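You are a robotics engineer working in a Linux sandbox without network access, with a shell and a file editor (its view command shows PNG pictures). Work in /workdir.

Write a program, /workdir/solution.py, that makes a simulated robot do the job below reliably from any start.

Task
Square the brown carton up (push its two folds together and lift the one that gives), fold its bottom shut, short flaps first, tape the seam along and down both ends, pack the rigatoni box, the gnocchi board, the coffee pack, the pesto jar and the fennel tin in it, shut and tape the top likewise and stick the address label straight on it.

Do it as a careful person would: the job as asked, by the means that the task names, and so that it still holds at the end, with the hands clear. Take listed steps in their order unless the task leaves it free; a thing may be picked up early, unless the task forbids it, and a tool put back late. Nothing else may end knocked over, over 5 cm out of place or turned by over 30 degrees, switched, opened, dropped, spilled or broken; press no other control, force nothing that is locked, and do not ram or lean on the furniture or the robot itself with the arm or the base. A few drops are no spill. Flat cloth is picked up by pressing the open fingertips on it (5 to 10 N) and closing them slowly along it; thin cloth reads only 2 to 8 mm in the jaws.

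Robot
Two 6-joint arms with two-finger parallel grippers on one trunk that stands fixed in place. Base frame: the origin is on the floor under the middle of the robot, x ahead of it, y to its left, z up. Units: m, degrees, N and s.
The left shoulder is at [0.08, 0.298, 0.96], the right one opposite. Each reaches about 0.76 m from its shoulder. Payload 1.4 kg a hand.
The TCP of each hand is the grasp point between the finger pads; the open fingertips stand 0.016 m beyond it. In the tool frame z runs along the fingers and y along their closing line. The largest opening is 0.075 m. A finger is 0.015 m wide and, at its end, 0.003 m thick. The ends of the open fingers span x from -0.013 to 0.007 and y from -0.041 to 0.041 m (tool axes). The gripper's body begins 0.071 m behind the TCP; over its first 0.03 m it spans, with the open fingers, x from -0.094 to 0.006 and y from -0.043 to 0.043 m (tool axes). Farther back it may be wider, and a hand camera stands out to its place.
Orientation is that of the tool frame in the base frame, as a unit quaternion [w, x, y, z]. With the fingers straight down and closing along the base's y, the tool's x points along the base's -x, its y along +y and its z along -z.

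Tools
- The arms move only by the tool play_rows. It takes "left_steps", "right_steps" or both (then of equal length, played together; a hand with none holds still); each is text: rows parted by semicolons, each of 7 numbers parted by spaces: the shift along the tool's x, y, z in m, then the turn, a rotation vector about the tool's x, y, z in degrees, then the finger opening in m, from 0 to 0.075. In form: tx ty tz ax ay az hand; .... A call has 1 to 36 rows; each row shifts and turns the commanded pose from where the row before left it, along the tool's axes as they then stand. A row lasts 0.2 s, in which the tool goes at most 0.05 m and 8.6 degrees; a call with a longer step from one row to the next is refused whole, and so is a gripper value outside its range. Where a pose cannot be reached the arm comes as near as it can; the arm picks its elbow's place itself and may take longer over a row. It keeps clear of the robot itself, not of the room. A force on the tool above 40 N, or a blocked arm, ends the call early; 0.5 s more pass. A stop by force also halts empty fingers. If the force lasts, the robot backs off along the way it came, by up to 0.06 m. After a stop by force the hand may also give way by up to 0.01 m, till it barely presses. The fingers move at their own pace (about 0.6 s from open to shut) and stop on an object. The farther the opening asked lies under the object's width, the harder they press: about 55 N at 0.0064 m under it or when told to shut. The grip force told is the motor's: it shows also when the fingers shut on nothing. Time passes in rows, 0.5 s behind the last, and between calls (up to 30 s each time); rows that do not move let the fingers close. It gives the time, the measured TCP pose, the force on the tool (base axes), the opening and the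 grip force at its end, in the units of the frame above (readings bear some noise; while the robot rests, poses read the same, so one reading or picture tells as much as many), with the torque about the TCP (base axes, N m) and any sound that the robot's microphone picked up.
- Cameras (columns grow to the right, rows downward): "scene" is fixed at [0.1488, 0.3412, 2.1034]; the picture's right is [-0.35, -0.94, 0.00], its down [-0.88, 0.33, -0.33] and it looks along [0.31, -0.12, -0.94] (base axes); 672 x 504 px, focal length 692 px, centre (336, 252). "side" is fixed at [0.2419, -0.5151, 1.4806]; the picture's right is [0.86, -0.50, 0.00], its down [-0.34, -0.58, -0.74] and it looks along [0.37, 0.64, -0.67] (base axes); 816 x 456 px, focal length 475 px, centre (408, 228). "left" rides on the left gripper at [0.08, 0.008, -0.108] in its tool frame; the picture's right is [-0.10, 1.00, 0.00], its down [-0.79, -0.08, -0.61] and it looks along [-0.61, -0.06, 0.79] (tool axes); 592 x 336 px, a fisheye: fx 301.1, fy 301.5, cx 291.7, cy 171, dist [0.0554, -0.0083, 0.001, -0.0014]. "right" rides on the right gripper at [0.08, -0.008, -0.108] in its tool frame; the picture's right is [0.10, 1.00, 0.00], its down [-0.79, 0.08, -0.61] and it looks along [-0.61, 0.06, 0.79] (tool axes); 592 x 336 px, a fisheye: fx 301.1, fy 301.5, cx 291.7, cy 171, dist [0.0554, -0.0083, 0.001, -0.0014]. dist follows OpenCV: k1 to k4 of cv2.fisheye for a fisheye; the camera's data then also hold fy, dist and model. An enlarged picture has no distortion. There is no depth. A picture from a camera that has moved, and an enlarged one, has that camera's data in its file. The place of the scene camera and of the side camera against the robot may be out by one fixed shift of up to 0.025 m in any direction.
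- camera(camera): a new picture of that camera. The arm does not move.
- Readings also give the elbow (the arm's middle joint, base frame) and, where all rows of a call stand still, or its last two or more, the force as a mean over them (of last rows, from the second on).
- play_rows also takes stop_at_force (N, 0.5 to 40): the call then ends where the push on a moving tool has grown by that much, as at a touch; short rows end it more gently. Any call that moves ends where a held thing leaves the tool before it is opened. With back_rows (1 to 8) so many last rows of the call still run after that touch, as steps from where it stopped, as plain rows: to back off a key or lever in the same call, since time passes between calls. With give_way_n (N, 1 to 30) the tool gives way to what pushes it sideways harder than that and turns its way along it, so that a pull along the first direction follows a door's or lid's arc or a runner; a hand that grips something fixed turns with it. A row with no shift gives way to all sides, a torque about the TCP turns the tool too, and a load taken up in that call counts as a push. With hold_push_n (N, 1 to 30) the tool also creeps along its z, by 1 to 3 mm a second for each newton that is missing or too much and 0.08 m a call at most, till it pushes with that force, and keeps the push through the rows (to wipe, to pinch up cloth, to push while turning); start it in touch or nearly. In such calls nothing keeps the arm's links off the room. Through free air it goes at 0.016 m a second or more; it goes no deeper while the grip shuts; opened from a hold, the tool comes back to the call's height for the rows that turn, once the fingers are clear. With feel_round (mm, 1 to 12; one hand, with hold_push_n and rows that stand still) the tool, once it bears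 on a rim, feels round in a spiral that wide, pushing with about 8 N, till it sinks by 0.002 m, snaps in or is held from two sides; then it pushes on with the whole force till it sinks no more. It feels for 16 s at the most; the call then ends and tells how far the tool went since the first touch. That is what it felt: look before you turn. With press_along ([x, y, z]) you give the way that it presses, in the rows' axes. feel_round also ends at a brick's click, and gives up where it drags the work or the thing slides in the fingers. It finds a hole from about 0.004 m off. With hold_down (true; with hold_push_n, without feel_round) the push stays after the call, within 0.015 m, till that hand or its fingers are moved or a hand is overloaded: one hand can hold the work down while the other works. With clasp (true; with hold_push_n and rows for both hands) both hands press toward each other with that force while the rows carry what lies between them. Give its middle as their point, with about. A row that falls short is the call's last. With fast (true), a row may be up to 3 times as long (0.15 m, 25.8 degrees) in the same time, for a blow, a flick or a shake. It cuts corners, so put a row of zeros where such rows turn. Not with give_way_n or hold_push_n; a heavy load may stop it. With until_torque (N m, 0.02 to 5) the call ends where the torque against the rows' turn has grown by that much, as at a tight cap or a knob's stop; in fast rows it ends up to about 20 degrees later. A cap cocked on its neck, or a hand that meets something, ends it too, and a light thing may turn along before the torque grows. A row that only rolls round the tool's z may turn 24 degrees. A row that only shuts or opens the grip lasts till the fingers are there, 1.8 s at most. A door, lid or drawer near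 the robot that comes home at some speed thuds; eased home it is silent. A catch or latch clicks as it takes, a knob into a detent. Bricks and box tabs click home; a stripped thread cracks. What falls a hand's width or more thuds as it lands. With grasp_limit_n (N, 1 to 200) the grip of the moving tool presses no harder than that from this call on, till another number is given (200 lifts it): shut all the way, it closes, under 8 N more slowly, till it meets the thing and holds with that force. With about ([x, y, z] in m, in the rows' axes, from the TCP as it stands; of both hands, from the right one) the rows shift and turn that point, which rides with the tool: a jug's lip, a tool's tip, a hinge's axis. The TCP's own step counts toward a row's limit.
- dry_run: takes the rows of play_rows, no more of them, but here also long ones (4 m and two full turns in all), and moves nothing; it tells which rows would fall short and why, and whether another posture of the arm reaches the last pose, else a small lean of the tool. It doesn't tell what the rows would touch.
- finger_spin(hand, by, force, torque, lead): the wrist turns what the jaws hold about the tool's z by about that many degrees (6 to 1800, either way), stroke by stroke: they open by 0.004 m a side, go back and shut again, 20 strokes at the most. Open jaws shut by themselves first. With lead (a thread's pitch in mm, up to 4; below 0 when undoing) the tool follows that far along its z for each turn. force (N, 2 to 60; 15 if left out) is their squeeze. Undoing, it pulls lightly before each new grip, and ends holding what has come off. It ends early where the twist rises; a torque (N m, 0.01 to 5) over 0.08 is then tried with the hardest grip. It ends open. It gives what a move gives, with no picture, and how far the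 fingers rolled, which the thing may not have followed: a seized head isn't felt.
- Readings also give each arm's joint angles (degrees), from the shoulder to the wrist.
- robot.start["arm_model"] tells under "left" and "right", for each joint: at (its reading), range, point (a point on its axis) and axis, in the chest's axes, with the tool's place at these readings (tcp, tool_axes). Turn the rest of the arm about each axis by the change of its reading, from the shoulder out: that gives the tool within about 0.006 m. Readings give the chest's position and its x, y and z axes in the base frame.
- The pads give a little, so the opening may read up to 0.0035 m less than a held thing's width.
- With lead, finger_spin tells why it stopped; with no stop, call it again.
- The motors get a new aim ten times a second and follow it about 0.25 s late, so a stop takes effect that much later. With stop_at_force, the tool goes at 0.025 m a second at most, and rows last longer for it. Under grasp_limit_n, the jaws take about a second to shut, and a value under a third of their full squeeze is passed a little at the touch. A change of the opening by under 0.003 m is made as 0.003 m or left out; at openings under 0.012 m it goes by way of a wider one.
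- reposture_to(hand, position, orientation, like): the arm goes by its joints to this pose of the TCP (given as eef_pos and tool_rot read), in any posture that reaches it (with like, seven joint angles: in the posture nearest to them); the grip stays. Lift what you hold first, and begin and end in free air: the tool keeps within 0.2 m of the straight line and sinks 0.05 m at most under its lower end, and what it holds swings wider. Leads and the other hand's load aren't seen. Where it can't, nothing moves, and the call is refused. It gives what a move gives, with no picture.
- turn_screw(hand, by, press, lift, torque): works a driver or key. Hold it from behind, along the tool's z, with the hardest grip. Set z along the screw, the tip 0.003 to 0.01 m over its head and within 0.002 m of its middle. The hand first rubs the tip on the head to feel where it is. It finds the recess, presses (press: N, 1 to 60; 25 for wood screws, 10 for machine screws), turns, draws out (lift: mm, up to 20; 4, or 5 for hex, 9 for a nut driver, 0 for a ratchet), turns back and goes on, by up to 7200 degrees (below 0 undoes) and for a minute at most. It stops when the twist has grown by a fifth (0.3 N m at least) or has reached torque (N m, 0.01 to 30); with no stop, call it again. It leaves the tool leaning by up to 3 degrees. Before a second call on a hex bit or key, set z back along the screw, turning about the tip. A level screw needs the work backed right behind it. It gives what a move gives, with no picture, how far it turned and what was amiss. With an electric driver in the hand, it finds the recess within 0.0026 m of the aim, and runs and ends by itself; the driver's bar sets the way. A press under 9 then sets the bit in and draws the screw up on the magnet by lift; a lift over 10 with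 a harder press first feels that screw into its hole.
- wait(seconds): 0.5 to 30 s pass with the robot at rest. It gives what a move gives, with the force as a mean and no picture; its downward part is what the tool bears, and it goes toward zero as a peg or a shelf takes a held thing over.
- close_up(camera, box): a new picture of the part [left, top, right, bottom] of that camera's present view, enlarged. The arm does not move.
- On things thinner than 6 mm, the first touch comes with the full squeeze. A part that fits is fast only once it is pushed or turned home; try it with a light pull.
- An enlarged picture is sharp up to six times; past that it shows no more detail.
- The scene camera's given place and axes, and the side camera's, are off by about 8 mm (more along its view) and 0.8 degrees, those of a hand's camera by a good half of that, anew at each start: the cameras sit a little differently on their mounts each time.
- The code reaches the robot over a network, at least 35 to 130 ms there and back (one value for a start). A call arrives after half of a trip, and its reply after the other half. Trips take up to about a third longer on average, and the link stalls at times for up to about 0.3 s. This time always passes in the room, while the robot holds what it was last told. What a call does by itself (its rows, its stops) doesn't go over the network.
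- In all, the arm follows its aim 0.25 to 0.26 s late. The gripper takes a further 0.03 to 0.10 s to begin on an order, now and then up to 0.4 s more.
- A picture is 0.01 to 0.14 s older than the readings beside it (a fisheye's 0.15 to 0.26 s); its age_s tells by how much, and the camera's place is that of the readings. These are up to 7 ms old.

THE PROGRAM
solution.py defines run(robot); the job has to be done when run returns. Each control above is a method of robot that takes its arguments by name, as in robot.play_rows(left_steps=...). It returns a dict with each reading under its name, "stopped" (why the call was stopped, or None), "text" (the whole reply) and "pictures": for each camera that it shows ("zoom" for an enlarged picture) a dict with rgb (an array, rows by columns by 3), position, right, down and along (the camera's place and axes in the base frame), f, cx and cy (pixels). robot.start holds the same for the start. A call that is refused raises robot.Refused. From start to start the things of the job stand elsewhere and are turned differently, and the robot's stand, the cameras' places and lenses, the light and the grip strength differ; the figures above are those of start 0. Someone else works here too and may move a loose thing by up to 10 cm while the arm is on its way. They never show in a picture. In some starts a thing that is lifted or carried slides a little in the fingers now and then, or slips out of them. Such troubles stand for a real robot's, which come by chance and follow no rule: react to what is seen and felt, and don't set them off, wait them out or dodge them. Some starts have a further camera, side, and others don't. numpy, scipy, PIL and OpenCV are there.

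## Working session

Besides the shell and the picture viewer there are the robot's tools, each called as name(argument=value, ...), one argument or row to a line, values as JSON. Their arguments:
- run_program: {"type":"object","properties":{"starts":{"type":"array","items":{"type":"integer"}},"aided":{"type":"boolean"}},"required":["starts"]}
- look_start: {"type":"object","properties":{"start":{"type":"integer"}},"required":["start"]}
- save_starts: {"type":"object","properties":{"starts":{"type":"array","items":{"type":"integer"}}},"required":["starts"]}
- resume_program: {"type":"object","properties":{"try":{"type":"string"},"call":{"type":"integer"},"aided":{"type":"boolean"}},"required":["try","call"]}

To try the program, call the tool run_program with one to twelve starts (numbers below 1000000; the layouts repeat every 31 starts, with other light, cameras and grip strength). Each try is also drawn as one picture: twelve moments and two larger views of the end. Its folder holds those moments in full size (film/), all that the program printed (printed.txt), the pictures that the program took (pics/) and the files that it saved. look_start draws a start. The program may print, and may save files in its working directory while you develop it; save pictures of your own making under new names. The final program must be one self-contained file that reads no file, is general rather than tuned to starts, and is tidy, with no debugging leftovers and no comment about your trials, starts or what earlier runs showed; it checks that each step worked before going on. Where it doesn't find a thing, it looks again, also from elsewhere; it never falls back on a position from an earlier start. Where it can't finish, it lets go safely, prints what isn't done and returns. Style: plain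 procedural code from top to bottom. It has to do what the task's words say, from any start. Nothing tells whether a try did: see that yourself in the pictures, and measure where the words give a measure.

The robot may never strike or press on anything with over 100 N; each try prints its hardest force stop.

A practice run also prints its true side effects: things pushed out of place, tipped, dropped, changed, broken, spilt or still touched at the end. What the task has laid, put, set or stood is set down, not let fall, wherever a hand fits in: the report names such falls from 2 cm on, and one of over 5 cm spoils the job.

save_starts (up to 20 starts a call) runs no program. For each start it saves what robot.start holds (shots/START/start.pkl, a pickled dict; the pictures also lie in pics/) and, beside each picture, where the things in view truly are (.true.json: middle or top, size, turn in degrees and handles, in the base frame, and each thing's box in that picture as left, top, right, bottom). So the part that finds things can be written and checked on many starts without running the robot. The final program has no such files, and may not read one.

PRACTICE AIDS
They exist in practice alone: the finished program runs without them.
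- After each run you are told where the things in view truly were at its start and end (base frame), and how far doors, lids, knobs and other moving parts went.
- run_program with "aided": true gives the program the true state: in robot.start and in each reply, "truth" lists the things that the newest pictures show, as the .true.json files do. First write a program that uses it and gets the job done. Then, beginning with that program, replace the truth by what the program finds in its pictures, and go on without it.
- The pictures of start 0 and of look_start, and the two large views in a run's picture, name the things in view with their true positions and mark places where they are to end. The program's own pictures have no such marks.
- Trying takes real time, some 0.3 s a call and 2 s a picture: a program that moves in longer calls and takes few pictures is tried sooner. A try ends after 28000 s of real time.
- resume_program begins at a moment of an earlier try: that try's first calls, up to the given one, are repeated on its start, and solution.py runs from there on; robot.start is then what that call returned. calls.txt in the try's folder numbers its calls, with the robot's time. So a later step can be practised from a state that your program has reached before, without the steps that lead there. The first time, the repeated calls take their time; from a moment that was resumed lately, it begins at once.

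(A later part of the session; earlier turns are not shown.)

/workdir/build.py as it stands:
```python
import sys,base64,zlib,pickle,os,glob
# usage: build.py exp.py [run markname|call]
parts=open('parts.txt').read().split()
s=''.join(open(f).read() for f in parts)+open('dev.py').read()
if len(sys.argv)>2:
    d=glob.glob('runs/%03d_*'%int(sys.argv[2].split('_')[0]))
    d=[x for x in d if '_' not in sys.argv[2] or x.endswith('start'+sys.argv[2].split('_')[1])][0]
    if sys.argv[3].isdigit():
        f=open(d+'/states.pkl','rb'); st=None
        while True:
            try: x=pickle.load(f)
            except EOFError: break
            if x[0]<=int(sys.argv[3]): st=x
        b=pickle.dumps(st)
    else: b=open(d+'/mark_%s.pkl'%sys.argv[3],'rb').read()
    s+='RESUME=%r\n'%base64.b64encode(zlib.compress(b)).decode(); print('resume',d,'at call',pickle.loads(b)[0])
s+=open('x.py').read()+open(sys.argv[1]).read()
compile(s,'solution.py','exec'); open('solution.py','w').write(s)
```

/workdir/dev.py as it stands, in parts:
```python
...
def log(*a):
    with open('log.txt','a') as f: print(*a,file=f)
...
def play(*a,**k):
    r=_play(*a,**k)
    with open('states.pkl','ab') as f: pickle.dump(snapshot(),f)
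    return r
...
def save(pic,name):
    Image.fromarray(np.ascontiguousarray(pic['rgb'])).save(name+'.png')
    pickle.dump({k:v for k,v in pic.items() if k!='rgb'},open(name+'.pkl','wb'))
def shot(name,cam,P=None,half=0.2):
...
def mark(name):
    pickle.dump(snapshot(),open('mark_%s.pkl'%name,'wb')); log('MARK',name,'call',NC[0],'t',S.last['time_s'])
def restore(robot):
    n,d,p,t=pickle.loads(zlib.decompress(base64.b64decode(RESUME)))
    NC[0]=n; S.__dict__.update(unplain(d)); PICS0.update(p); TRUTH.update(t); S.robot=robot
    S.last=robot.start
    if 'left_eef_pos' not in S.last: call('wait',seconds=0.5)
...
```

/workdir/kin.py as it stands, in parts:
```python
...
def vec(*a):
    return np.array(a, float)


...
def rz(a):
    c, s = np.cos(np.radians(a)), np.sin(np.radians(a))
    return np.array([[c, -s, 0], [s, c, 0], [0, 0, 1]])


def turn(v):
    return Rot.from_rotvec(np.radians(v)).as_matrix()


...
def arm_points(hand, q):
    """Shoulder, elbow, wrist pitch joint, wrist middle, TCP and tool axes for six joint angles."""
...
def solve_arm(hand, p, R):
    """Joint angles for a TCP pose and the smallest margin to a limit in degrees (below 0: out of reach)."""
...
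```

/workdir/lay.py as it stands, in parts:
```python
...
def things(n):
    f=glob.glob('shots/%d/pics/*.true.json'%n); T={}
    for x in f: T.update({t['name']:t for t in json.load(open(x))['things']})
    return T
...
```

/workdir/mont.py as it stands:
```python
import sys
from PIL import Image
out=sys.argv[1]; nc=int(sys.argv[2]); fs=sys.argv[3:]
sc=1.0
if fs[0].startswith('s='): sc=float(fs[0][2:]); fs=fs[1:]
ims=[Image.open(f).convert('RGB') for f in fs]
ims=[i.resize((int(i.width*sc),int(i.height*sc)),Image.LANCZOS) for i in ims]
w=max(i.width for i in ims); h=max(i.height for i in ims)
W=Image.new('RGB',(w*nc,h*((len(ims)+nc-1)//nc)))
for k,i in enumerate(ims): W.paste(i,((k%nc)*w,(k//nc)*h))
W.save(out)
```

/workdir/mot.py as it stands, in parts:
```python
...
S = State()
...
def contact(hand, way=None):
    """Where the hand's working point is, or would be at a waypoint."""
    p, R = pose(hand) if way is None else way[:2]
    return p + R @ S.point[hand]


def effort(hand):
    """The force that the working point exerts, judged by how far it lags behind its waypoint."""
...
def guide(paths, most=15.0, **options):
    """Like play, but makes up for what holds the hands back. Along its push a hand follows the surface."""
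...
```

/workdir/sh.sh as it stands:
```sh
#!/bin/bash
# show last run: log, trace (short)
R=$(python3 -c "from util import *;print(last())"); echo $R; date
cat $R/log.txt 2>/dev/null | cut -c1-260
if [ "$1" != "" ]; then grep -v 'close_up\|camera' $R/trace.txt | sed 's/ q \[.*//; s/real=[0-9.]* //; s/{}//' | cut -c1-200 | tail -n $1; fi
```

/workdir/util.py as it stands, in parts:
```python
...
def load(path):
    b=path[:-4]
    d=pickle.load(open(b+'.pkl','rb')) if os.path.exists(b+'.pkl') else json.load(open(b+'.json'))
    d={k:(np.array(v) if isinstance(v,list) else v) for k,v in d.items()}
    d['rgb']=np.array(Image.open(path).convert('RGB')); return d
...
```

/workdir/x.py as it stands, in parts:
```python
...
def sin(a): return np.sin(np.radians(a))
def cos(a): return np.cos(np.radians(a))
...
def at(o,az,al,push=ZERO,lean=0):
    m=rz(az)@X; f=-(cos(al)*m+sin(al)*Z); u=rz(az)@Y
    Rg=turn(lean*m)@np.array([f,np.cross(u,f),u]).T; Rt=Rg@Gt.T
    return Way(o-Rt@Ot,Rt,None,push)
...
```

```bash
cd /workdir; ./sh.sh 60 | grep -v play_rows | cut -c1-170; R=runs/036_start9; python3 mont.py v/m.png 3 s=0.7 $R/t1.png $R/t2.png $R/t2s.png $R/t3.png $R/t4.png $R/t4s.png
```

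```text
/workdir/runs/036_start9
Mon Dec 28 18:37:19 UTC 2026
gun {'centre': [0.406, -0.214, 1.091], 'yaw': 82.0, 'tilt': 91} w 0.0218 F [-2.1 -2.9 -8.9] M [0.02, -0.04, 0.09] FL [-2.1  2.6 23.7] ['red tape gun']
gun {'centre': [0.415, -0.089, 1.083], 'yaw': 75.0, 'tilt': 92} w 0.0218 F [-1.2 -3.   0.6] M [0.31, 0.07, 0.04] FL [-2.1  2.2 23.4] ['red tape gun']
 bbf=90.3 btf=-0.6 bw=92.2 fbf=90.3 ftf=1.3 lbf=90.4 ltf=0.0 lw=87.8 rbf=91.8 rtf=-0.0 rw=87.7 {'centre': [0.332, -0.027, 0.881], 'yaw': -92.0, 'tilt': 90}
MARK mid call 112 t 210.4
 bbf=90.3 btf=-0.6 bw=92.2 fbf=90.3 ftf=1.3 lbf=90.4 ltf=0.0 lw=87.8 rbf=91.8 rtf=-0.0 rw=87.8 {'centre': [0.332, -0.027, 0.881], 'yaw': -92.0, 'tilt': 90}
MARK off call 114 t 214.9
gun {'centre': [0.421, 0.008, 1.083], 'yaw': 76.0, 'tilt': 92} w 0.0218 F [-1.9 -4.7  2.2] M [0.47, 0.05, 0.05] FL [3.7 0.7 1.9] ['red tape gun']
 bbf=90.3 btf=-0.6 bw=92.2 fbf=90.3 ftf=1.3 lbf=90.4 ltf=0.0 lw=87.8 rbf=91.8 rtf=-0.0 rw=87.8 {'centre': [0.332, -0.027, 0.881], 'yaw': -92.0, 'tilt': 90}
MARK end call 120 t 219.9
    r cmd [ 0.409 -0.159  0.886] err [-4. -1. -1.] rot [-0.  1. -1.] ff [ 2.  4. -1.] F [ 2. -3. -1.] w 0.0218
    !! None ['heard: rip']
    r cmd [ 0.409 -0.16   0.901] err [ 3. -1.  2.] rot [ 0. -0. -1.] ff [ 4.  4. -2.] F [-0. -4. -6.] w 0.0218
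    r cmd [ 0.409 -0.16   0.916] err [ 2. -0.  1.] rot [ 0.  0. -1.] ff [ 4.  4. -3.] F [-3. -4. -8.] w 0.0218
    r cmd [ 0.409 -0.16   0.932] err [-0.  0. -0.] rot [ 0.  0. -1.] ff [ 3.  4. -3.] F [-4. -3. -9.] w 0.0218
    r cmd [ 0.409 -0.166  0.948] err [ 2. 25. 10.] rot [ 4. -1.  1.] ff [ 3.  4. -2.] F [-2. -1. -8.] w 0.0218
    r cmd [ 0.409 -0.161  0.958] err [0. 4. 1.] rot [ 1.  0. -0.] ff [ 3.  1. -3.] F [-2. -2. -9.] w 0.0218
    r cmd [ 0.41  -0.146  0.958] err [-1.  1.  0.] rot [ 0.  0. -0.] ff [ 3.  1. -3.] F [-2. -2. -8.] w 0.0218
    r cmd [ 0.411 -0.136  0.956] err [-1.  0.  1.] rot [ 0.  0. -1.] ff [ 3.  1. -3.] F [-2. -3. -9.] w 0.0218
    r cmd [ 0.411 -0.133  0.958] err [-7. -8. -9.] rot [-1.  2. -1.] ff [ 4.  1. -8.] F [-2. -3. -7.] w 0.0218
    r cmd [ 0.412 -0.113  0.948] err [ 2. -2. -0.] rot [-0. -0. -1.] ff [ 4.  1. -8.] F [-1. -1.  2.] w 0.0218
    !! None ['heard: snap, rip']
    r cmd [ 0.413 -0.093  0.948] err [ 5. -1. -0.] rot [ 0. -1. -1.] ff [ 4.  1. -8.] F [-1. -3. -2.] w 0.0218
    r cmd [ 0.414 -0.063  0.948] err [ 3. -1. -0.] rot [-0. -0. -0.] ff [ 2.  1. -8.] F [-1. -4. -2.] w 0.0218
    !! None ['heard: rip']
    r cmd [ 0.416 -0.033  0.947] err [ 0.  0. -0.] rot [-0.  0.  0.] ff [ 0.  1. -8.] F [-1. -4. -1.] w 0.0218
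    !! None ['heard: rip']
    r cmd [ 0.417 -0.013  0.947] err [ 1. -1.  0.] rot [-0. -0.  0.] ff [-0.  1. -8.] F [-1. -3.  1.] w 0.0218
    !! None ['heard: rip']
    l cmd [0.429 0.217 1.036] err [ -2. -35. -12.] rot [ 1. -0.  1.] ff [0. 0. 0.] F [ 5. -0.  3.] w 0.0448
    !! None ['left hand out of reach, approached as far as the arm can: row 16 (row 16: joint 4 at its end (1 is at the shoulder); short by 0.009 m and 0.0 degrees)']
    r cmd [0.418 0.007 0.948] err [ 0.  1. -0.] rot [-0. -0.  1.] ff [ -0.   1. -10.] F [-3. -4.  2.] w 0.0218
    !! None ['heard: rip']
    r cmd [0.42  0.037 0.947] err [1. 1. 0.] rot [-0. -0.  1.] ff [ -1.   0. -10.] F [-0. -4.  3.] w 0.0218
    !! None ['heard: rip']
    r cmd [0.421 0.067 0.947] err [ 1. -0.  0.] rot [-0. -0.  1.] ff [ -1.   0. -10.] F [-2. -4.  2.] w 0.0218
    !! None ['heard: rip']
    r cmd [0.422 0.082 0.947] err [1. 2. 0.] rot [ 0. -0.  1.] ff [ -1.   0. -10.] F [-2. -5.  2.] w 0.0218
    !! None ['heard: rip']
```

View /workdir/v/m.png

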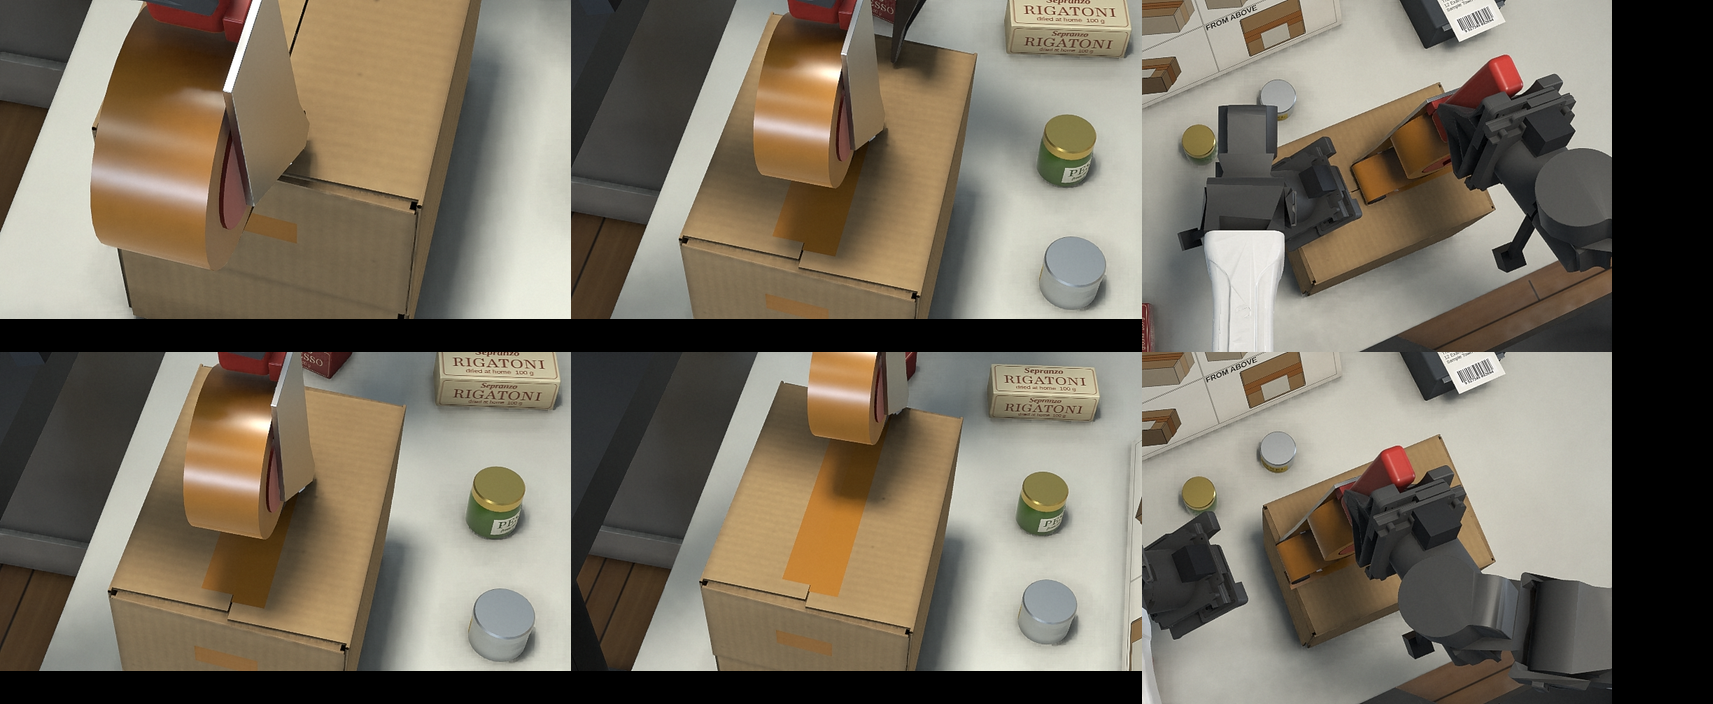

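```bash
cd /workdir; cat > e21.py <<'E'
def run(robot):
    restore(robot)
    F=rz(-3); c=vec(0.416,-0.033,0.9365); az=87
    def R(e,z,al,pe=0,pz=0): return at(c+F@vec(0,e,z),az,al,F@vec(0,pe,pz))
    e0=-0.1215-0.006; o=c+F@vec(0,e0,-0.03)
    guide({'right':[R(e0,z,100,8) for z in (-0.05,-0.035,-0.02,-0.01,-0.004)]},step=0.008); shot('t0','side',c+F@vec(0,-0.1,0),0.12)
    w=S.cmd['right']; drag=effort('right')*vec(1,0,1); e1=(F.T@(contact('right')-c))[1]; log(e1,drag)
    play({'right':[R(e1,0.0,100,3)._replace(push=drag+3*Y),R(e1+0.004,0.012,100)._replace(push=drag+1.5*Y),R(e1+0.016,0.014,100)._replace(push=drag*vec(1,0,0)+2*Y)]},step=0.004); shot('t1','side',c+F@vec(0,-0.1,0),0.12)
    guide({'right':[R(e,0.012,100,0,-8) for e in (e1+0.018,-0.095,-0.08)]},step=0.012); shot('t2','side',c+F@vec(0,-0.1,0),0.15); mark('top')
    for a,b in ((-0.08,-0.065),(-0.05,-0.02)):
        play({'right':[R(a,0.018,100),R(b,0.018,100,2)]},step=0.008)
        guide({'right':[R(e,0.012,100,0,-8) for e in (b,b+0.015)]},step=0.012)
    shot('t3','side',c,0.22); mark('hop')
    for z in (0.03,0.06,0.09,0.12,0.15):
        guide({'right':[R(-0.005,z,100)]},step=0.012)
        if z in (0.06,0.15): shot('u%d'%(z*100),'side',c+0.05*Z,0.25)
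E
python3 build.py e21.py 35 touch
```

```text
resume runs/035_start9 at call 95
```

resume_program(
  try="035_start9",
  call=95,
  aided=true,
)

```text
start 9: the program ran to its end; ended at 225 s after 26 calls; force stops 0; side effects: pp carton back bottom is still touched; pp carton front bottom is still touched; pp gun is still touched; picture: runs/037_start9/film.png
truly, at the start (base frame, m): brown carton middle [0.41, -0.045, 0.742], turned -90.0 degrees; rigatoni box middle [0.591, 0.324, 0.761], turned 10.0 degrees; brown carton inside top [0.36, -0.045, 0.828], turned -90.0 degrees; gnocchi board middle [0.455, 0.44, 0.748], turned 12.0 degrees; coffee pack middle [0.386, 0.341, 0.76], turned -20.0 degrees; pesto jar middle [0.605, 0.144, 0.766], turned 67.0 degrees; fennel tin middle [0.623, 0.008, 0.76], turned -145.0 degrees; address label middle [0.635, -0.3, 0.815], turned -90.0 degrees; red tape gun middle [0.439, -0.466, 0.769], turned 10.0 degrees; brown carton right bottom flap middle [0.315, -0.25, 0.745], turned to -0.0 degrees (shut 90.0, open 0.0); brown carton back bottom flap middle [0.311, -0.215, 0.752], turned to 0.0 degrees (shut 90.0, open 0.0); brown carton left bottom flap middle [0.315, -0.01, 0.749], turned to 0.0 degrees (shut 90.0, open 0.0); brown carton right wall middle [0.41, -0.25, 0.745], turned to 2.0 degrees (shut 90.0, open 0.0); brown carton left wall middle [0.41, -0.01, 0.749], turned to 2.0 degrees (shut 90.0, open 0.0); brown carton back wall middle [0.41, -0.215, 0.752], turned to 178.0 degrees (shut 90.0, open 0.0); brown carton front bottom flap middle [0.311, -0.045, 0.742], turned to 0.0 degrees (shut 90.0, open 0.0)
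truly, at the end (base frame, m): brown carton middle [0.332, -0.027, 0.881], turned -92.0 degrees; rigatoni box middle [0.591, 0.324, 0.761], turned 10.0 degrees; brown carton inside top [0.419, -0.03, 0.931], turned -92.0 degrees; gnocchi board middle [0.455, 0.44, 0.748], turned 12.0 degrees; coffee pack middle [0.386, 0.341, 0.76], turned -20.0 degrees; pesto jar middle [0.605, 0.144, 0.766], turned 67.0 degrees; fennel tin middle [0.623, 0.008, 0.76], turned -145.0 degrees; address label middle [0.635, -0.3, 0.815], turned -90.0 degrees; brown carton left bottom flap middle [0.419, 0.046, 0.933], turned to 90.4 degrees (shut 90.0, open 0.0); brown carton left wall middle [0.422, 0.089, 0.881], turned to 87.8 degrees (shut 90.0, open 0.0); red tape gun middle [0.41, -0.113, 1.222], turned 79.0 degrees; brown carton front bottom flap middle [0.375, -0.028, 0.937], turned to 90.3 degrees (shut 90.0, open 0.0); brown carton back bottom flap middle [0.462, -0.037, 0.937], turned to 90.3 degrees (shut 90.0, open 0.0); brown carton back wall middle [0.505, -0.038, 0.881], turned to 92.2 degrees (shut 90.0, open 0.0); brown carton left top flap middle [0.422, 0.089, 0.787], turned to 0.0 degrees (shut 90.0, open 0.0); brown carton right bottom flap middle [0.418, -0.112, 0.932], turned to 91.8 degrees (shut 90.0, open 0.0)
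truly, parts that move: brown carton right bottom flap turns from 90 (shut) to 0 (open) degrees: -0 at the start, -0 to 91.8 on the way, 91.8 at the end; brown carton back bottom flap turns from 90 (shut) to 0 (open) degrees: 0 at the start, 0 to 90.3 on the way, 90.3 at the end; brown carton left bottom flap turns from 90 (shut) to 0 (open) degrees: 0 at the start, 0 to 90.4 on the way, 90.4 at the end; brown carton right wall turns from 90 (shut) to 0 (open) degrees: 2 at the start, 2 to 2 on the way, 2 at the end; brown carton left wall turns from 90 (shut) to 0 (open) degrees: 2 at the start, 2 to 87.8 on the way, 87.8 at the end; brown carton back wall turns from 90 (shut) to 0 (open) degrees: 178 at the start, 92.2 to 178 on the way, 92.2 at the end; brown carton front bottom flap turns from 90 (shut) to 0 (open) degrees: 0 at the start, 0 to 90.3 on the way, 90.3 at the end; brown carton left top flap turns from 90 (shut) to 0 (open) degrees: 0 at the start, 0 to 0 on the way, 0 at the end
```

```bash
cd /workdir; ./sh.sh 80 | grep -v play_rows | cut -c1-130; R=runs/037_start9; python3 mont.py v/m.png 3 s=0.7 $R/t0.png $R/t1.png $R/t2.png $R/t3.png $R/u6.png $R/u15.png
```

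```text
/workdir/runs/037_start9
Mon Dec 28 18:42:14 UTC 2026
-0.12384822323821817 [ 5.6212  0.     -3.8909]
MARK top call 107 t 208.0
MARK hop call 114 t 217.4
    r cmd [ 0.409 -0.159  0.886] err [-7.  3. -3.] rot [ 0.  1. -0.] ff [ 3.  8. -1.] F [-4. -8. -9.] w 0.0218
    !! None ['heard: rip']
    r cmd [ 0.41  -0.156  0.901] err [-2.  1. -0.] rot [ 0.  1. -1.] ff [ 4.  8. -2.] F [ -3.  -9. -11.] w 0.0218
    !! None ['heard: rip']
    r cmd [ 0.41  -0.155  0.916] err [-0. -0.  1.] rot [ 0.  0. -1.] ff [ 5.  8. -2.] F [ -3. -10.  -9.] w 0.0218
    r cmd [ 0.41  -0.156  0.926] err [ 0. -0.  2.] rot [ 0.  0. -1.] ff [ 6.  8. -3.] F [ -4.  -6. -10.] w 0.0218
    !! None ['heard: rip']
    r cmd [ 0.41  -0.156  0.932] err [ 2. -1.  1.] rot [ 0. -0. -1.] ff [ 6.  8. -4.] F [-3. -4. -8.] w 0.0218
    r cmd [ 0.41  -0.141  0.95 ] err [17. 16. 20.] rot [ 4. -3. -1.] ff [6. 2. 0.] F [-2. -2. -7.] w 0.0218
    !! None ['heard: rip']
    r cmd [ 0.41  -0.139  0.956] err [-5. -7. -8.] rot [-1.  1. -1.] ff [ 4.  1. -8.] F [ 1.  0. -2.] w 0.0218
    r cmd [ 0.411 -0.128  0.949] err [ 1. -5. -1.] rot [-1. -0. -1.] ff [ 4.  1. -8.] F [-1. -0.  2.] w 0.0218
    r cmd [ 0.412 -0.113  0.948] err [3. 1. 0.] rot [ 1. -0. -1.] ff [ 4.  2. -8.] F [-2. -3. -3.] w 0.0218
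    !! None ['heard: rip']
    r cmd [ 0.413 -0.098  0.954] err [-7. 16.  2.] rot [3. 1. 1.] ff [0. 2. 0.] F [ -3.  -3. -10.] w 0.0218
    r cmd [ 0.413 -0.098  0.956] err [-8. -2. -9.] rot [-1.  2.  0.] ff [ 2.  1. -8.] F [-1. -2. -6.] w 0.0218
    !! None ['heard: rip']
    r cmd [ 0.413 -0.083  0.948] err [ 4. -7. -1.] rot [-1. -0. -1.] ff [ 2.  0. -8.] F [-0. -2.  3.] w 0.0218
    r cmd [ 0.415 -0.053  0.954] err [-5. 17.  4.] rot [3. 1. 1.] ff [0. 2. 0.] F [ 3.  2. -0.] w 0.0218
    r cmd [ 0.415 -0.053  0.956] err [-9. -2. -9.] rot [-1.  2.  0.] ff [ 2.  1. -8.] F [-2. -1. -4.] w 0.0218
    !! None ['heard: rip']
    r cmd [ 0.416 -0.038  0.948] err [ 4. -4. -1.] rot [-1. -1. -1.] ff [ 2.  0. -8.] F [-2. -4. -2.] w 0.0218
    !! None ['heard: rip']
    r cmd [ 0.416 -0.038  0.966] err [-14. -13. -18.] rot [-3.  3.  0.] ff [ 1.  0. -7.] F [-1. -2. -6.] w 0.0218
    r cmd [ 0.416 -0.038  0.996] err [-7. -7. -9.] rot [-2.  1.  0.] ff [ 2.  1. -4.] F [-2. -3. -8.] w 0.0218
    r cmd [ 0.416 -0.038  1.026] err [ 0. -0. -0.] rot [ 0. -0. -0.] ff [ 2.  1. -2.] F [ -3.  -3. -10.] w 0.0218
    r cmd [ 0.416 -0.038  1.057] err [ 1.  0. -2.] rot [ 0. -0. -0.] ff [ 2.  1. -2.] F [-2. -3. -9.] w 0.0218
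    !! None ['heard: snap']
    r cmd [ 0.416 -0.038  1.086] err [-1. -0.  1.] rot [ 0.  0. -0.] ff [ 1.  0. -1.] F [ -3.  -4. -11.] w 0.0218
```

View /workdir/v/m.png

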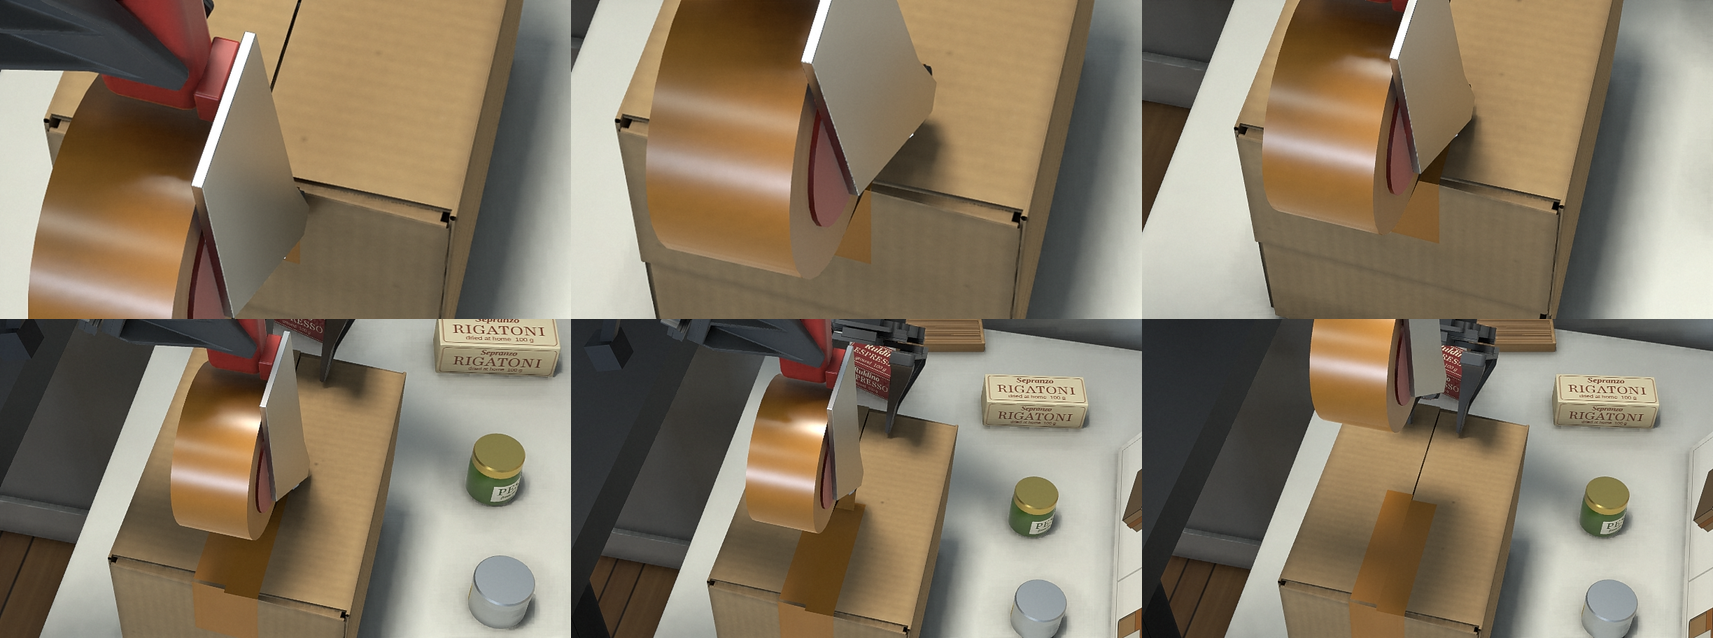

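```bash
cd /workdir; ls runs/037_start9 runs/037_start9/film | head -40; python3 - <<'E'
from PIL import Image
im=Image.open('runs/037_start9/film.png'); print(im.size)
W,H=im.size
im.crop((0,int(H*0.5),W,H)).resize((W*3//4,int(H*0.5*3/4))).save('v/m.png')
E
```

```text
runs/037_start9:
calls.txt
film
film.png
log.txt
mark_hop.pkl
mark_top.pkl
pics
printed.txt
solution.py
states.pkl
t0.pkl
t0.png
t1.pkl
t1.png
t2.pkl
t2.png
t3.pkl
t3.png
trace.txt
u15.pkl
u15.png
u6.pkl
u6.png

runs/037_start9/film:
00_195s.png
01_195s.png
02_206s.png
03_206s.png
04_206s.png
05_206s.png
06_217s.png
07_217s.png
08_217s.png
09_217s.png
10_225s.png
11_225s.png
(1280, 1000)
```

View /workdir/v/m.png

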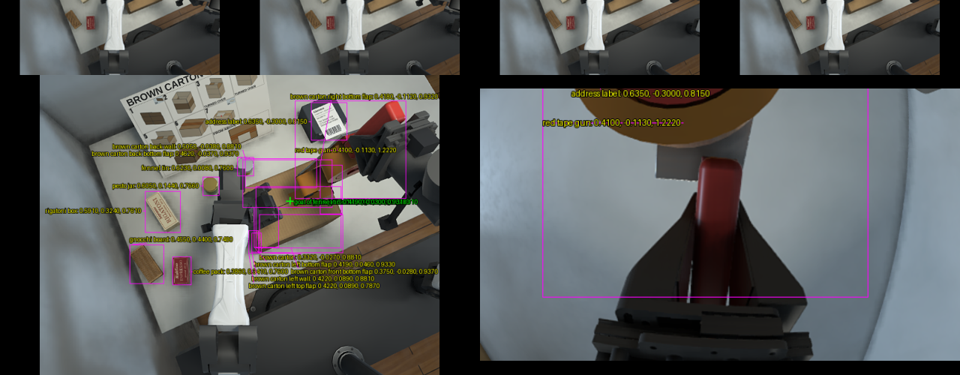

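```bash
cd /workdir; cat util.py | head -40; python3 mont.py v/m.png 2 s=1.0 shots/9/pics/000_scene.png shots/9/pics/000_side.png 2>/dev/null || ls shots/9 shots/9/pics
```

```text
import json,pickle,glob,cv2,sys,os
import numpy as np
from PIL import Image
for _f in open('/workdir/parts.txt').read().split(): exec(open('/workdir/'+_f).read())
np.set_printoptions(precision=4, suppress=True, linewidth=200)
def load(path):
    b=path[:-4]
    d=pickle.load(open(b+'.pkl','rb')) if os.path.exists(b+'.pkl') else json.load(open(b+'.json'))
    d={k:(np.array(v) if isinstance(v,list) else v) for k,v in d.items()}
    d['rgb']=np.array(Image.open(path).convert('RGB')); return d
def rect(pic,o,ex,ey,nx,ny,res,grid=0.01):
    """image whose columns run along ex from o, rows along -ey (ey up)"""
    u,v=np.meshgrid(np.arange(nx),np.arange(ny))
    P=o+u[...,None]*res*ex+(ny-1-v[...,None])*res*ey
    m=project(pic,P).astype(np.float32)
    im=cv2.remap(pic['rgb'],m[...,0],m[...,1],cv2.INTER_LINEAR)
    if grid:
        g=int(round(grid/res))
        for i in range(0,nx,g):
            for j in range(ny-1,-1,-g): cv2.circle(im,(i,j),2 if (i//g)%5==0 and ((ny-1-j)//g)%5==0 else 1,(0,255,0),-1)
    return im
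def wr(path,im): Image.fromarray(np.ascontiguousarray(im)).save(path)
def last(): return sorted(glob.glob('/workdir/runs/*'),key=lambda s:int(os.path.basename(s).split('_')[0]))[-1]
```

View /workdir/v/m.png

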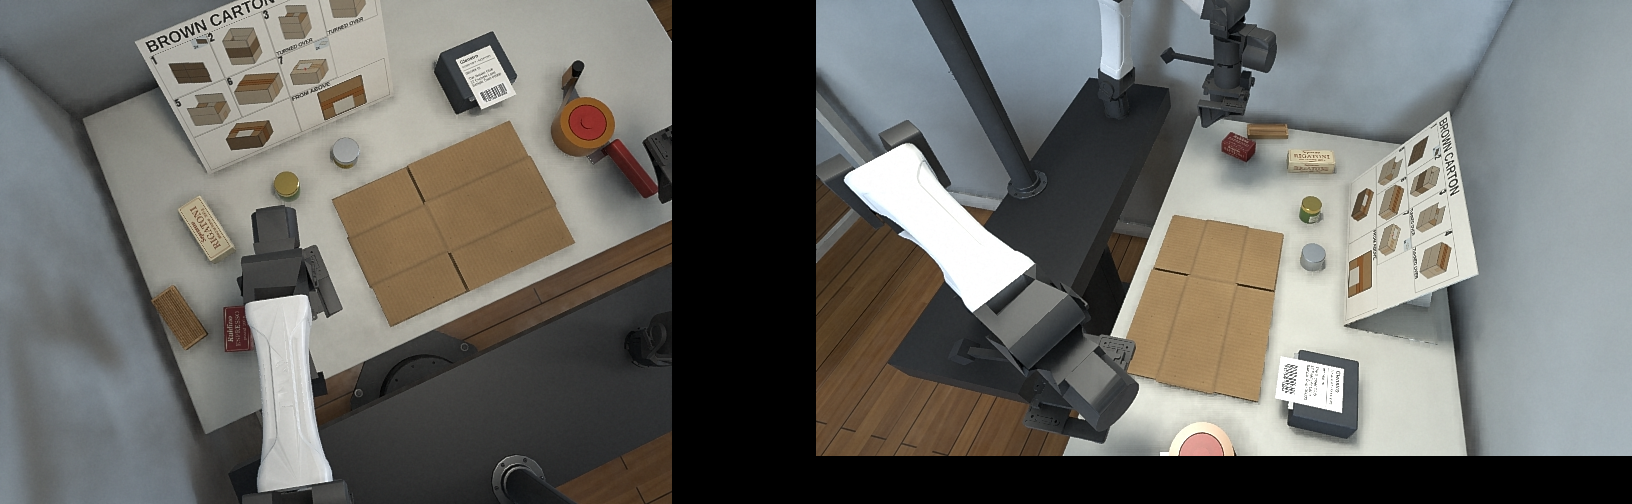

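```bash
cd /workdir; cat > col.py <<'E'
from util import *
exec(open('x.py').read())
def unproj(pic,u,v,z):
    d=pic['along']+pic['right']*(u-pic['cx'])/pic['f']+pic['down']*(v-pic['cy'])/pic['f']
    return pic['position']+d*(z-pic['position'][2])/d[2]
def seg(a,b,r,n=None):
    n=n or max(2,int(np.linalg.norm(b-a)/0.025)+2)
    r=np.broadcast_to(r,(2,)); t=np.linspace(0,1,n)[:,None]
    return np.hstack([a+t*(b-a),r[0]+t*(r[1]-r[0])])
HAND=np.vstack([seg(vec(-0.044,0,-0.166),vec(-0.044,0,-0.10),0.042),seg(vec(-0.075,0,-0.09),vec(-0.015,0,-0.09),0.04),seg(vec(-0.044,0,-0.06),vec(-0.003,0,0.01),(0.04,0.008)),seg(vec(0.0,0,-0.12),vec(0.08,0,-0.108),(0.01,0.02))])
def balls(hand,p,R):
    q,m=solve_arm(hand,p,R); s,e,pi,w,_,_=arm_points(hand,q)
    H=HAND.copy(); H[:,:3]=p+H[:,:3]@R.T
    return np.vstack([seg(s,e,0.042),seg(e,pi,(0.055,0.04)),seg(pi,w,0.045),H]),m,q
GUN=np.vstack([seg(vec(-0.29,0.036,0),vec(-0.17,0.036,0),0.02),[[-0.106,0.06,0,0.06]],seg(vec(-0.16,0.03,-0.01),vec(-0.01,0.005,0),0.025)])
def gunballs(o,Rg):
    G=GUN.copy(); G[:,:3]=o+G[:,:3]@Rg.T; return G
def gap(A,B): return (np.linalg.norm(A[:,None,:3]-B[None,:,:3],axis=2)-A[:,None,3]-B[None,:,3]).min()
def boxgap(A,c,F,half):
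    d=np.abs((A[:,:3]-c)@F)-half
    return (np.linalg.norm(np.maximum(d,0),axis=1)+np.minimum(d.max(1),0)-A[:,3]).min()
def body(A): return min(boxgap(A[6:] if len(A)>40 else A,vec(0,0,0.86),np.eye(3),vec(0.15,0.44,0.033)),gap(A,seg(vec(-0.05,0,0.9),vec(-0.05,0,1.6),0.025)))
def gunR(az,al,lean=0):
    m=rz(az)@X; f=-(cos(al)*m+sin(al)*Z); u=rz(az)@Y
    return turn(lean*m)@np.array([f,np.cross(u,f),u]).T
if __name__=='__main__':
    pic=load('shots/9/pics/000_scene.png')
    for uv in ((233,468),(672,265),(520,480),(650,337)): print(uv,unproj(pic,*uv,0.893))
E
python3 col.py
```

```text
(233, 468) [0.1603 0.4207 0.893 ]
(672, 265) [ 0.1564 -0.3986  0.893 ]
(520, 480) [-0.0474  0.0044  0.893 ]
(650, 337) [ 0.065  -0.3021  0.893 ]
```

```bash
cd /workdir; cat lay.py | head -30; python3 - <<'E'
from lay import *
for n in range(31):
    t=things(n)
    def f(k):
        for kk,v in t.items():
            if k in kk and 'flap' not in kk and 'wall' not in kk and 'inside' not in kk: return '%s(%.2f,%.2f,%4d)'%(k[:3],v['centre'][0],v['centre'][1],v['yaw'])
        return k[:3]+'(---)           '
    print(n,' '.join(f(k) for k in('carton','gun','label','riga','board','coffee','jar','tin')))
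E
```

```text
from util import *
def things(n):
    f=glob.glob('shots/%d/pics/*.true.json'%n); T={}
    for x in f: T.update({t['name']:t for t in json.load(open(x))['things']})
    return T
def corners(c,yaw,a0,a1,b0,b1):
    R=rz(yaw)[:2,:2]; return np.array([np.array(c[:2])+R@v for v in [(a0,b0),(a1,b0),(a1,b1),(a0,b1)]])
GOODS=['rigatoni box','gnocchi board','coffee pack','pesto jar','fennel tin']
def draw(n,sc=300):
    T=things(n); W,H=int(1.3*sc),int(0.85*sc); im=np.full((H,W,3),255,np.uint8)
    px=lambda P: np.round(np.stack([(0.6-P[...,1])*sc,(0.95-P[...,0])*sc],-1)).astype(np.int32)
    for x in np.arange(0.2,0.91,0.1): cv2.line(im,tuple(px(vec(x,0.6))),tuple(px(vec(x,-0.7))),(225,225,225))
    for y in np.arange(-0.6,0.61,0.1): cv2.line(im,tuple(px(vec(0.1,y))),tuple(px(vec(0.95,y))),(225,225,225) if abs(y)>0.01 else (150,150,150))
    c=T['brown carton']; cv2.fillPoly(im,[px(corners(c['centre'],c['yaw'],-0.12,0.29,-0.142,0.142))],(210,170,120))
    for g in GOODS:
        if g not in T: continue
        t=T[g]; s=t['size']; cv2.fillPoly(im,[px(corners(t['centre'],t['yaw'],-s[0]/2,s[0]/2,-s[1]/2,s[1]/2))],(0,130,0))
    for g,col in (('red tape gun',(220,0,0)),('address label',(0,0,0))):
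        if g not in T: continue
        t=T[g]; s=t['size']; cv2.polylines(im,[px(corners(t['centre'],t['yaw'],-s[0]/2,s[0]/2,-s[1]/2,s[1]/2))],True,col,2)
    cv2.putText(im,str(n),(5,20),0,0.7,(0,0,255),2)
    return im
if __name__=='__main__':
    ims=[draw(n,240) for n in range(31)]; ims+= [np.zeros_like(ims[0])]*4
    wr('v/m.png',np.vstack([np.hstack(ims[5*i:5*i+5]) for i in range(7)]))
0 car(0.51,0.06, -90) gun(---)            lab(0.73,-0.20, -90) rig(0.39,0.34,-127) boa(0.68,0.38,-179) cof(0.51,0.47,  57) jar(0.55,0.23,-143) tin(0.70,0.46, 166)
1 car(---)            gun(---)            lab(0.72,-0.32,-107) rig(0.51,0.08,  39) boa(0.48,0.35,-112) cof(0.43,0.20, -94) jar(0.63,0.15, -86) tin(0.58,0.32, -40)
2 car(0.46,-0.05, -77) gun(---)            lab(0.73,-0.21, -58) rig(0.37,0.23,  13) boa(0.40,0.37, -45) cof(0.52,0.23, -77) jar(0.66,0.24,  39) tin(0.53,0.43,  86)
3 car(---)            gun(---)            lab(0.76,-0.17,-126) rig(0.39,0.36, 102) boa(0.66,0.36,  31) cof(0.52,0.45, -57) jar(0.60,0.18, -52) tin(0.74,0.15, 175)
4 car(0.38,0.06, -94) gun(---)            lab(0.74,-0.24, -79) rig(0.60,0.28,  72) boa(0.37,0.40,  76) cof(0.59,-0.05, 176) jar(0.58,0.47,  62) tin(0.32,0.29,  -2)
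5 car(0.41,-0.04, -81) gun(---)            lab(0.72,-0.27, -60) rig(0.32,0.29, 110) boa(0.55,0.23,  78) cof(0.48,0.40, 135) jar(0.35,0.15,-111) tin(0.45,0.22, -18)
6 car(---)            gun(---)            lab(0.73,-0.33,-105) rig(0.41,0.20, -72) boa(0.56,0.33,   3) cof(0.30,0.32, -29) jar(0.47,0.08, 148) tin(0.56,0.22,  62)
7 car(---)            gun(---)            lab(0.68,-0.37,-107) rig(0.37,0.14,-170) boa(0.42,0.26,   7) cof(0.63,-0.04,-127) jar(0.57,0.33,-179) tin(0.57,0.21, 171)
8 car(0.41,-0.10, -90) gun(---)            lab(0.64,-0.35, -90) rig(0.37,0.26, 108) boa(0.60,0.08, 179) cof(0.48,0.12, -81) jar(0.65,-0.06,   5) tin(0.59,0.35, -11)
9 car(0.41,-0.04, -90) gun(0.44,-0.47,  10) lab(0.64,-0.30, -90) rig(0.59,0.32,  10) boa(0.46,0.44,  12) cof(0.39,0.34, -20) jar(0.60,0.14,  67) tin(0.62,0.01,-145)
10 car(0.49,0.06, -90) gun(---)            lab(0.81,-0.19,-117) rig(0.40,0.31, -62) boa(0.67,0.44,-103) cof(0.52,0.25, -53) jar(0.35,0.43, 137) tin(0.58,0.43,  -8)
11 car(0.46,0.06, -90) gun(---)            lab(0.69,-0.20, -90) rig(0.42,0.46,  96) boa(0.65,0.26,-138) cof(0.64,0.40, -99) jar(0.37,0.30, -78) tin(0.50,0.32, 101)
12 car(0.42,-0.10, -84) gun(---)            lab(0.80,-0.29,-123) rig(0.63,0.29, 133) boa(0.41,0.35,-166) cof(0.62,0.14,-126) jar(0.67,-0.05,-176) tin(0.47,0.20,  58)
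13 car(0.47,-0.03, -79) gun(---)            lab(0.76,-0.20, -67) rig(0.34,0.19, -87) boa(0.48,0.46,-173) cof(0.62,0.37,  23) jar(0.57,0.20,-112) tin(0.40,0.36, 102)
14 car(0.47,0.04, -84) gun(---)            lab(0.82,-0.25,-104) rig(0.46,0.32, -91) boa(0.69,0.19, -21) cof(0.66,0.32, -80) jar(0.47,0.46, -75) tin(0.56,0.47,  50)
15 car(0.47,-0.07, -99) gun(---)            lab(0.71,-0.29, -96) rig(0.39,0.32, -46) boa(0.59,0.20,  91) cof(0.50,0.15,-122) jar(0.33,0.20, -19) tin(0.49,0.29,  89)
16 car(---)            gun(---)            lab(0.25,-0.57,-153) rig(0.50,-0.18,-166) boa(0.62,-0.07,  -2) cof(0.33,-0.46, -22) jar(0.40,-0.08,-112) tin(0.28,0.02, -90)
17 car(0.46,-0.10, -90) gun(---)            lab(0.69,-0.35, -90) rig(0.35,0.26, -20) boa(0.55,0.35,-142) cof(0.66,-0.05,  80) jar(0.44,0.15,  81) tin(0.65,0.18,  77)
18 car(0.36,-0.04, -90) gun(---)            lab(0.58,-0.30, -90) rig(0.33,0.35,  -4) boa(0.41,0.44, -10) cof(0.46,0.28,   2) jar(0.55,0.27, -76) tin(0.34,0.12,-124)
19 car(0.39,-0.10, -88) gun(---)            lab(0.59,-0.34, -85) rig(0.34,0.20, -10) boa(0.31,0.35,-131) cof(0.46,0.23, -64) jar(0.28,0.12, -96) tin(0.44,0.35, -88)
20 car(0.40,-0.06, -87) gun(---)            lab(0.72,-0.28, -59) rig(0.47,0.36,-157) boa(0.63,0.38,  40) cof(0.54,0.19, -38) jar(0.42,0.16,  30) tin(0.34,0.26,-136)
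21 car(0.44,-0.05, -87) gun(---)            lab(0.71,-0.30, -91) rig(0.37,0.26,-119) boa(0.56,0.34, 122) cof(0.49,0.21,  66) jar(0.36,0.14, 112) tin(0.59,0.21, -52)
22 car(0.41,0.06, -70) gun(0.44,-0.42,  10) lab(0.73,-0.18,-124) rig(0.62,0.21,  69) boa(0.45,0.34,-155) cof(0.59,0.39,   7) jar(0.30,0.32,  14) tin(0.53,0.25,-178)
23 car(0.39,-0.04, -73) gun(---)            lab(0.67,-0.32, -73) rig(0.57,0.18,  -2) boa(0.61,0.32,-105) cof(0.62,-0.01,  81) jar(0.34,0.41, -47) tin(0.37,0.19, 125)
24 car(0.34,-0.02, -95) gun(---)            lab(0.57,-0.27, -75) rig(0.29,0.16, 180) boa(0.23,0.32, 111) cof(0.51,0.19, -92) jar(0.49,0.32,  31) tin(0.34,0.31,  -9)
25 car(0.47,-0.01, -76) gun(---)            lab(0.79,-0.25, -65) rig(0.41,0.34,  80) boa(0.59,0.37, -26) cof(0.72,-0.00, -43) jar(0.74,0.33,-153) tin(0.69,0.14, 159)
26 car(0.36,-0.13, -74) gun(---)            lab(0.70,-0.34,-104) rig(0.51,0.10,  82) boa(0.46,0.34,   0) cof(0.46,0.22,-164) jar(0.36,0.13,-124) tin(0.35,0.24,-154)
27 car(0.45,0.03, -84) gun(---)            lab(0.72,-0.20,-115) rig(0.30,0.36,  91) boa(0.64,0.42,  78) cof(0.45,0.43, 168) jar(0.47,0.22,  53) tin(0.30,0.22, -64)
28 car(0.38,0.04, -62) gun(---)            lab(0.72,-0.21, -85) rig(0.66,0.34,  91) boa(0.35,0.26, -65) cof(0.58,0.11, -71) jar(0.51,0.34, -14) tin(0.50,0.45, -93)
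29 car(0.40,-0.08, -91) gun(---)            lab(0.69,-0.29, -99) rig(0.39,0.30,-100) boa(0.57,0.22,-112) cof(0.37,0.17,-128) jar(0.62,-0.04, 113) tin(0.34,0.42,-180)
30 car(---)            gun(0.44,-0.42,  10) lab(0.60,-0.22, -90) rig(0.33,0.18, -66) boa(0.45,0.26, -84) cof(0.51,0.44, -73) jar(0.63,0.26,  22) tin(0.54,0.29,  83)
```

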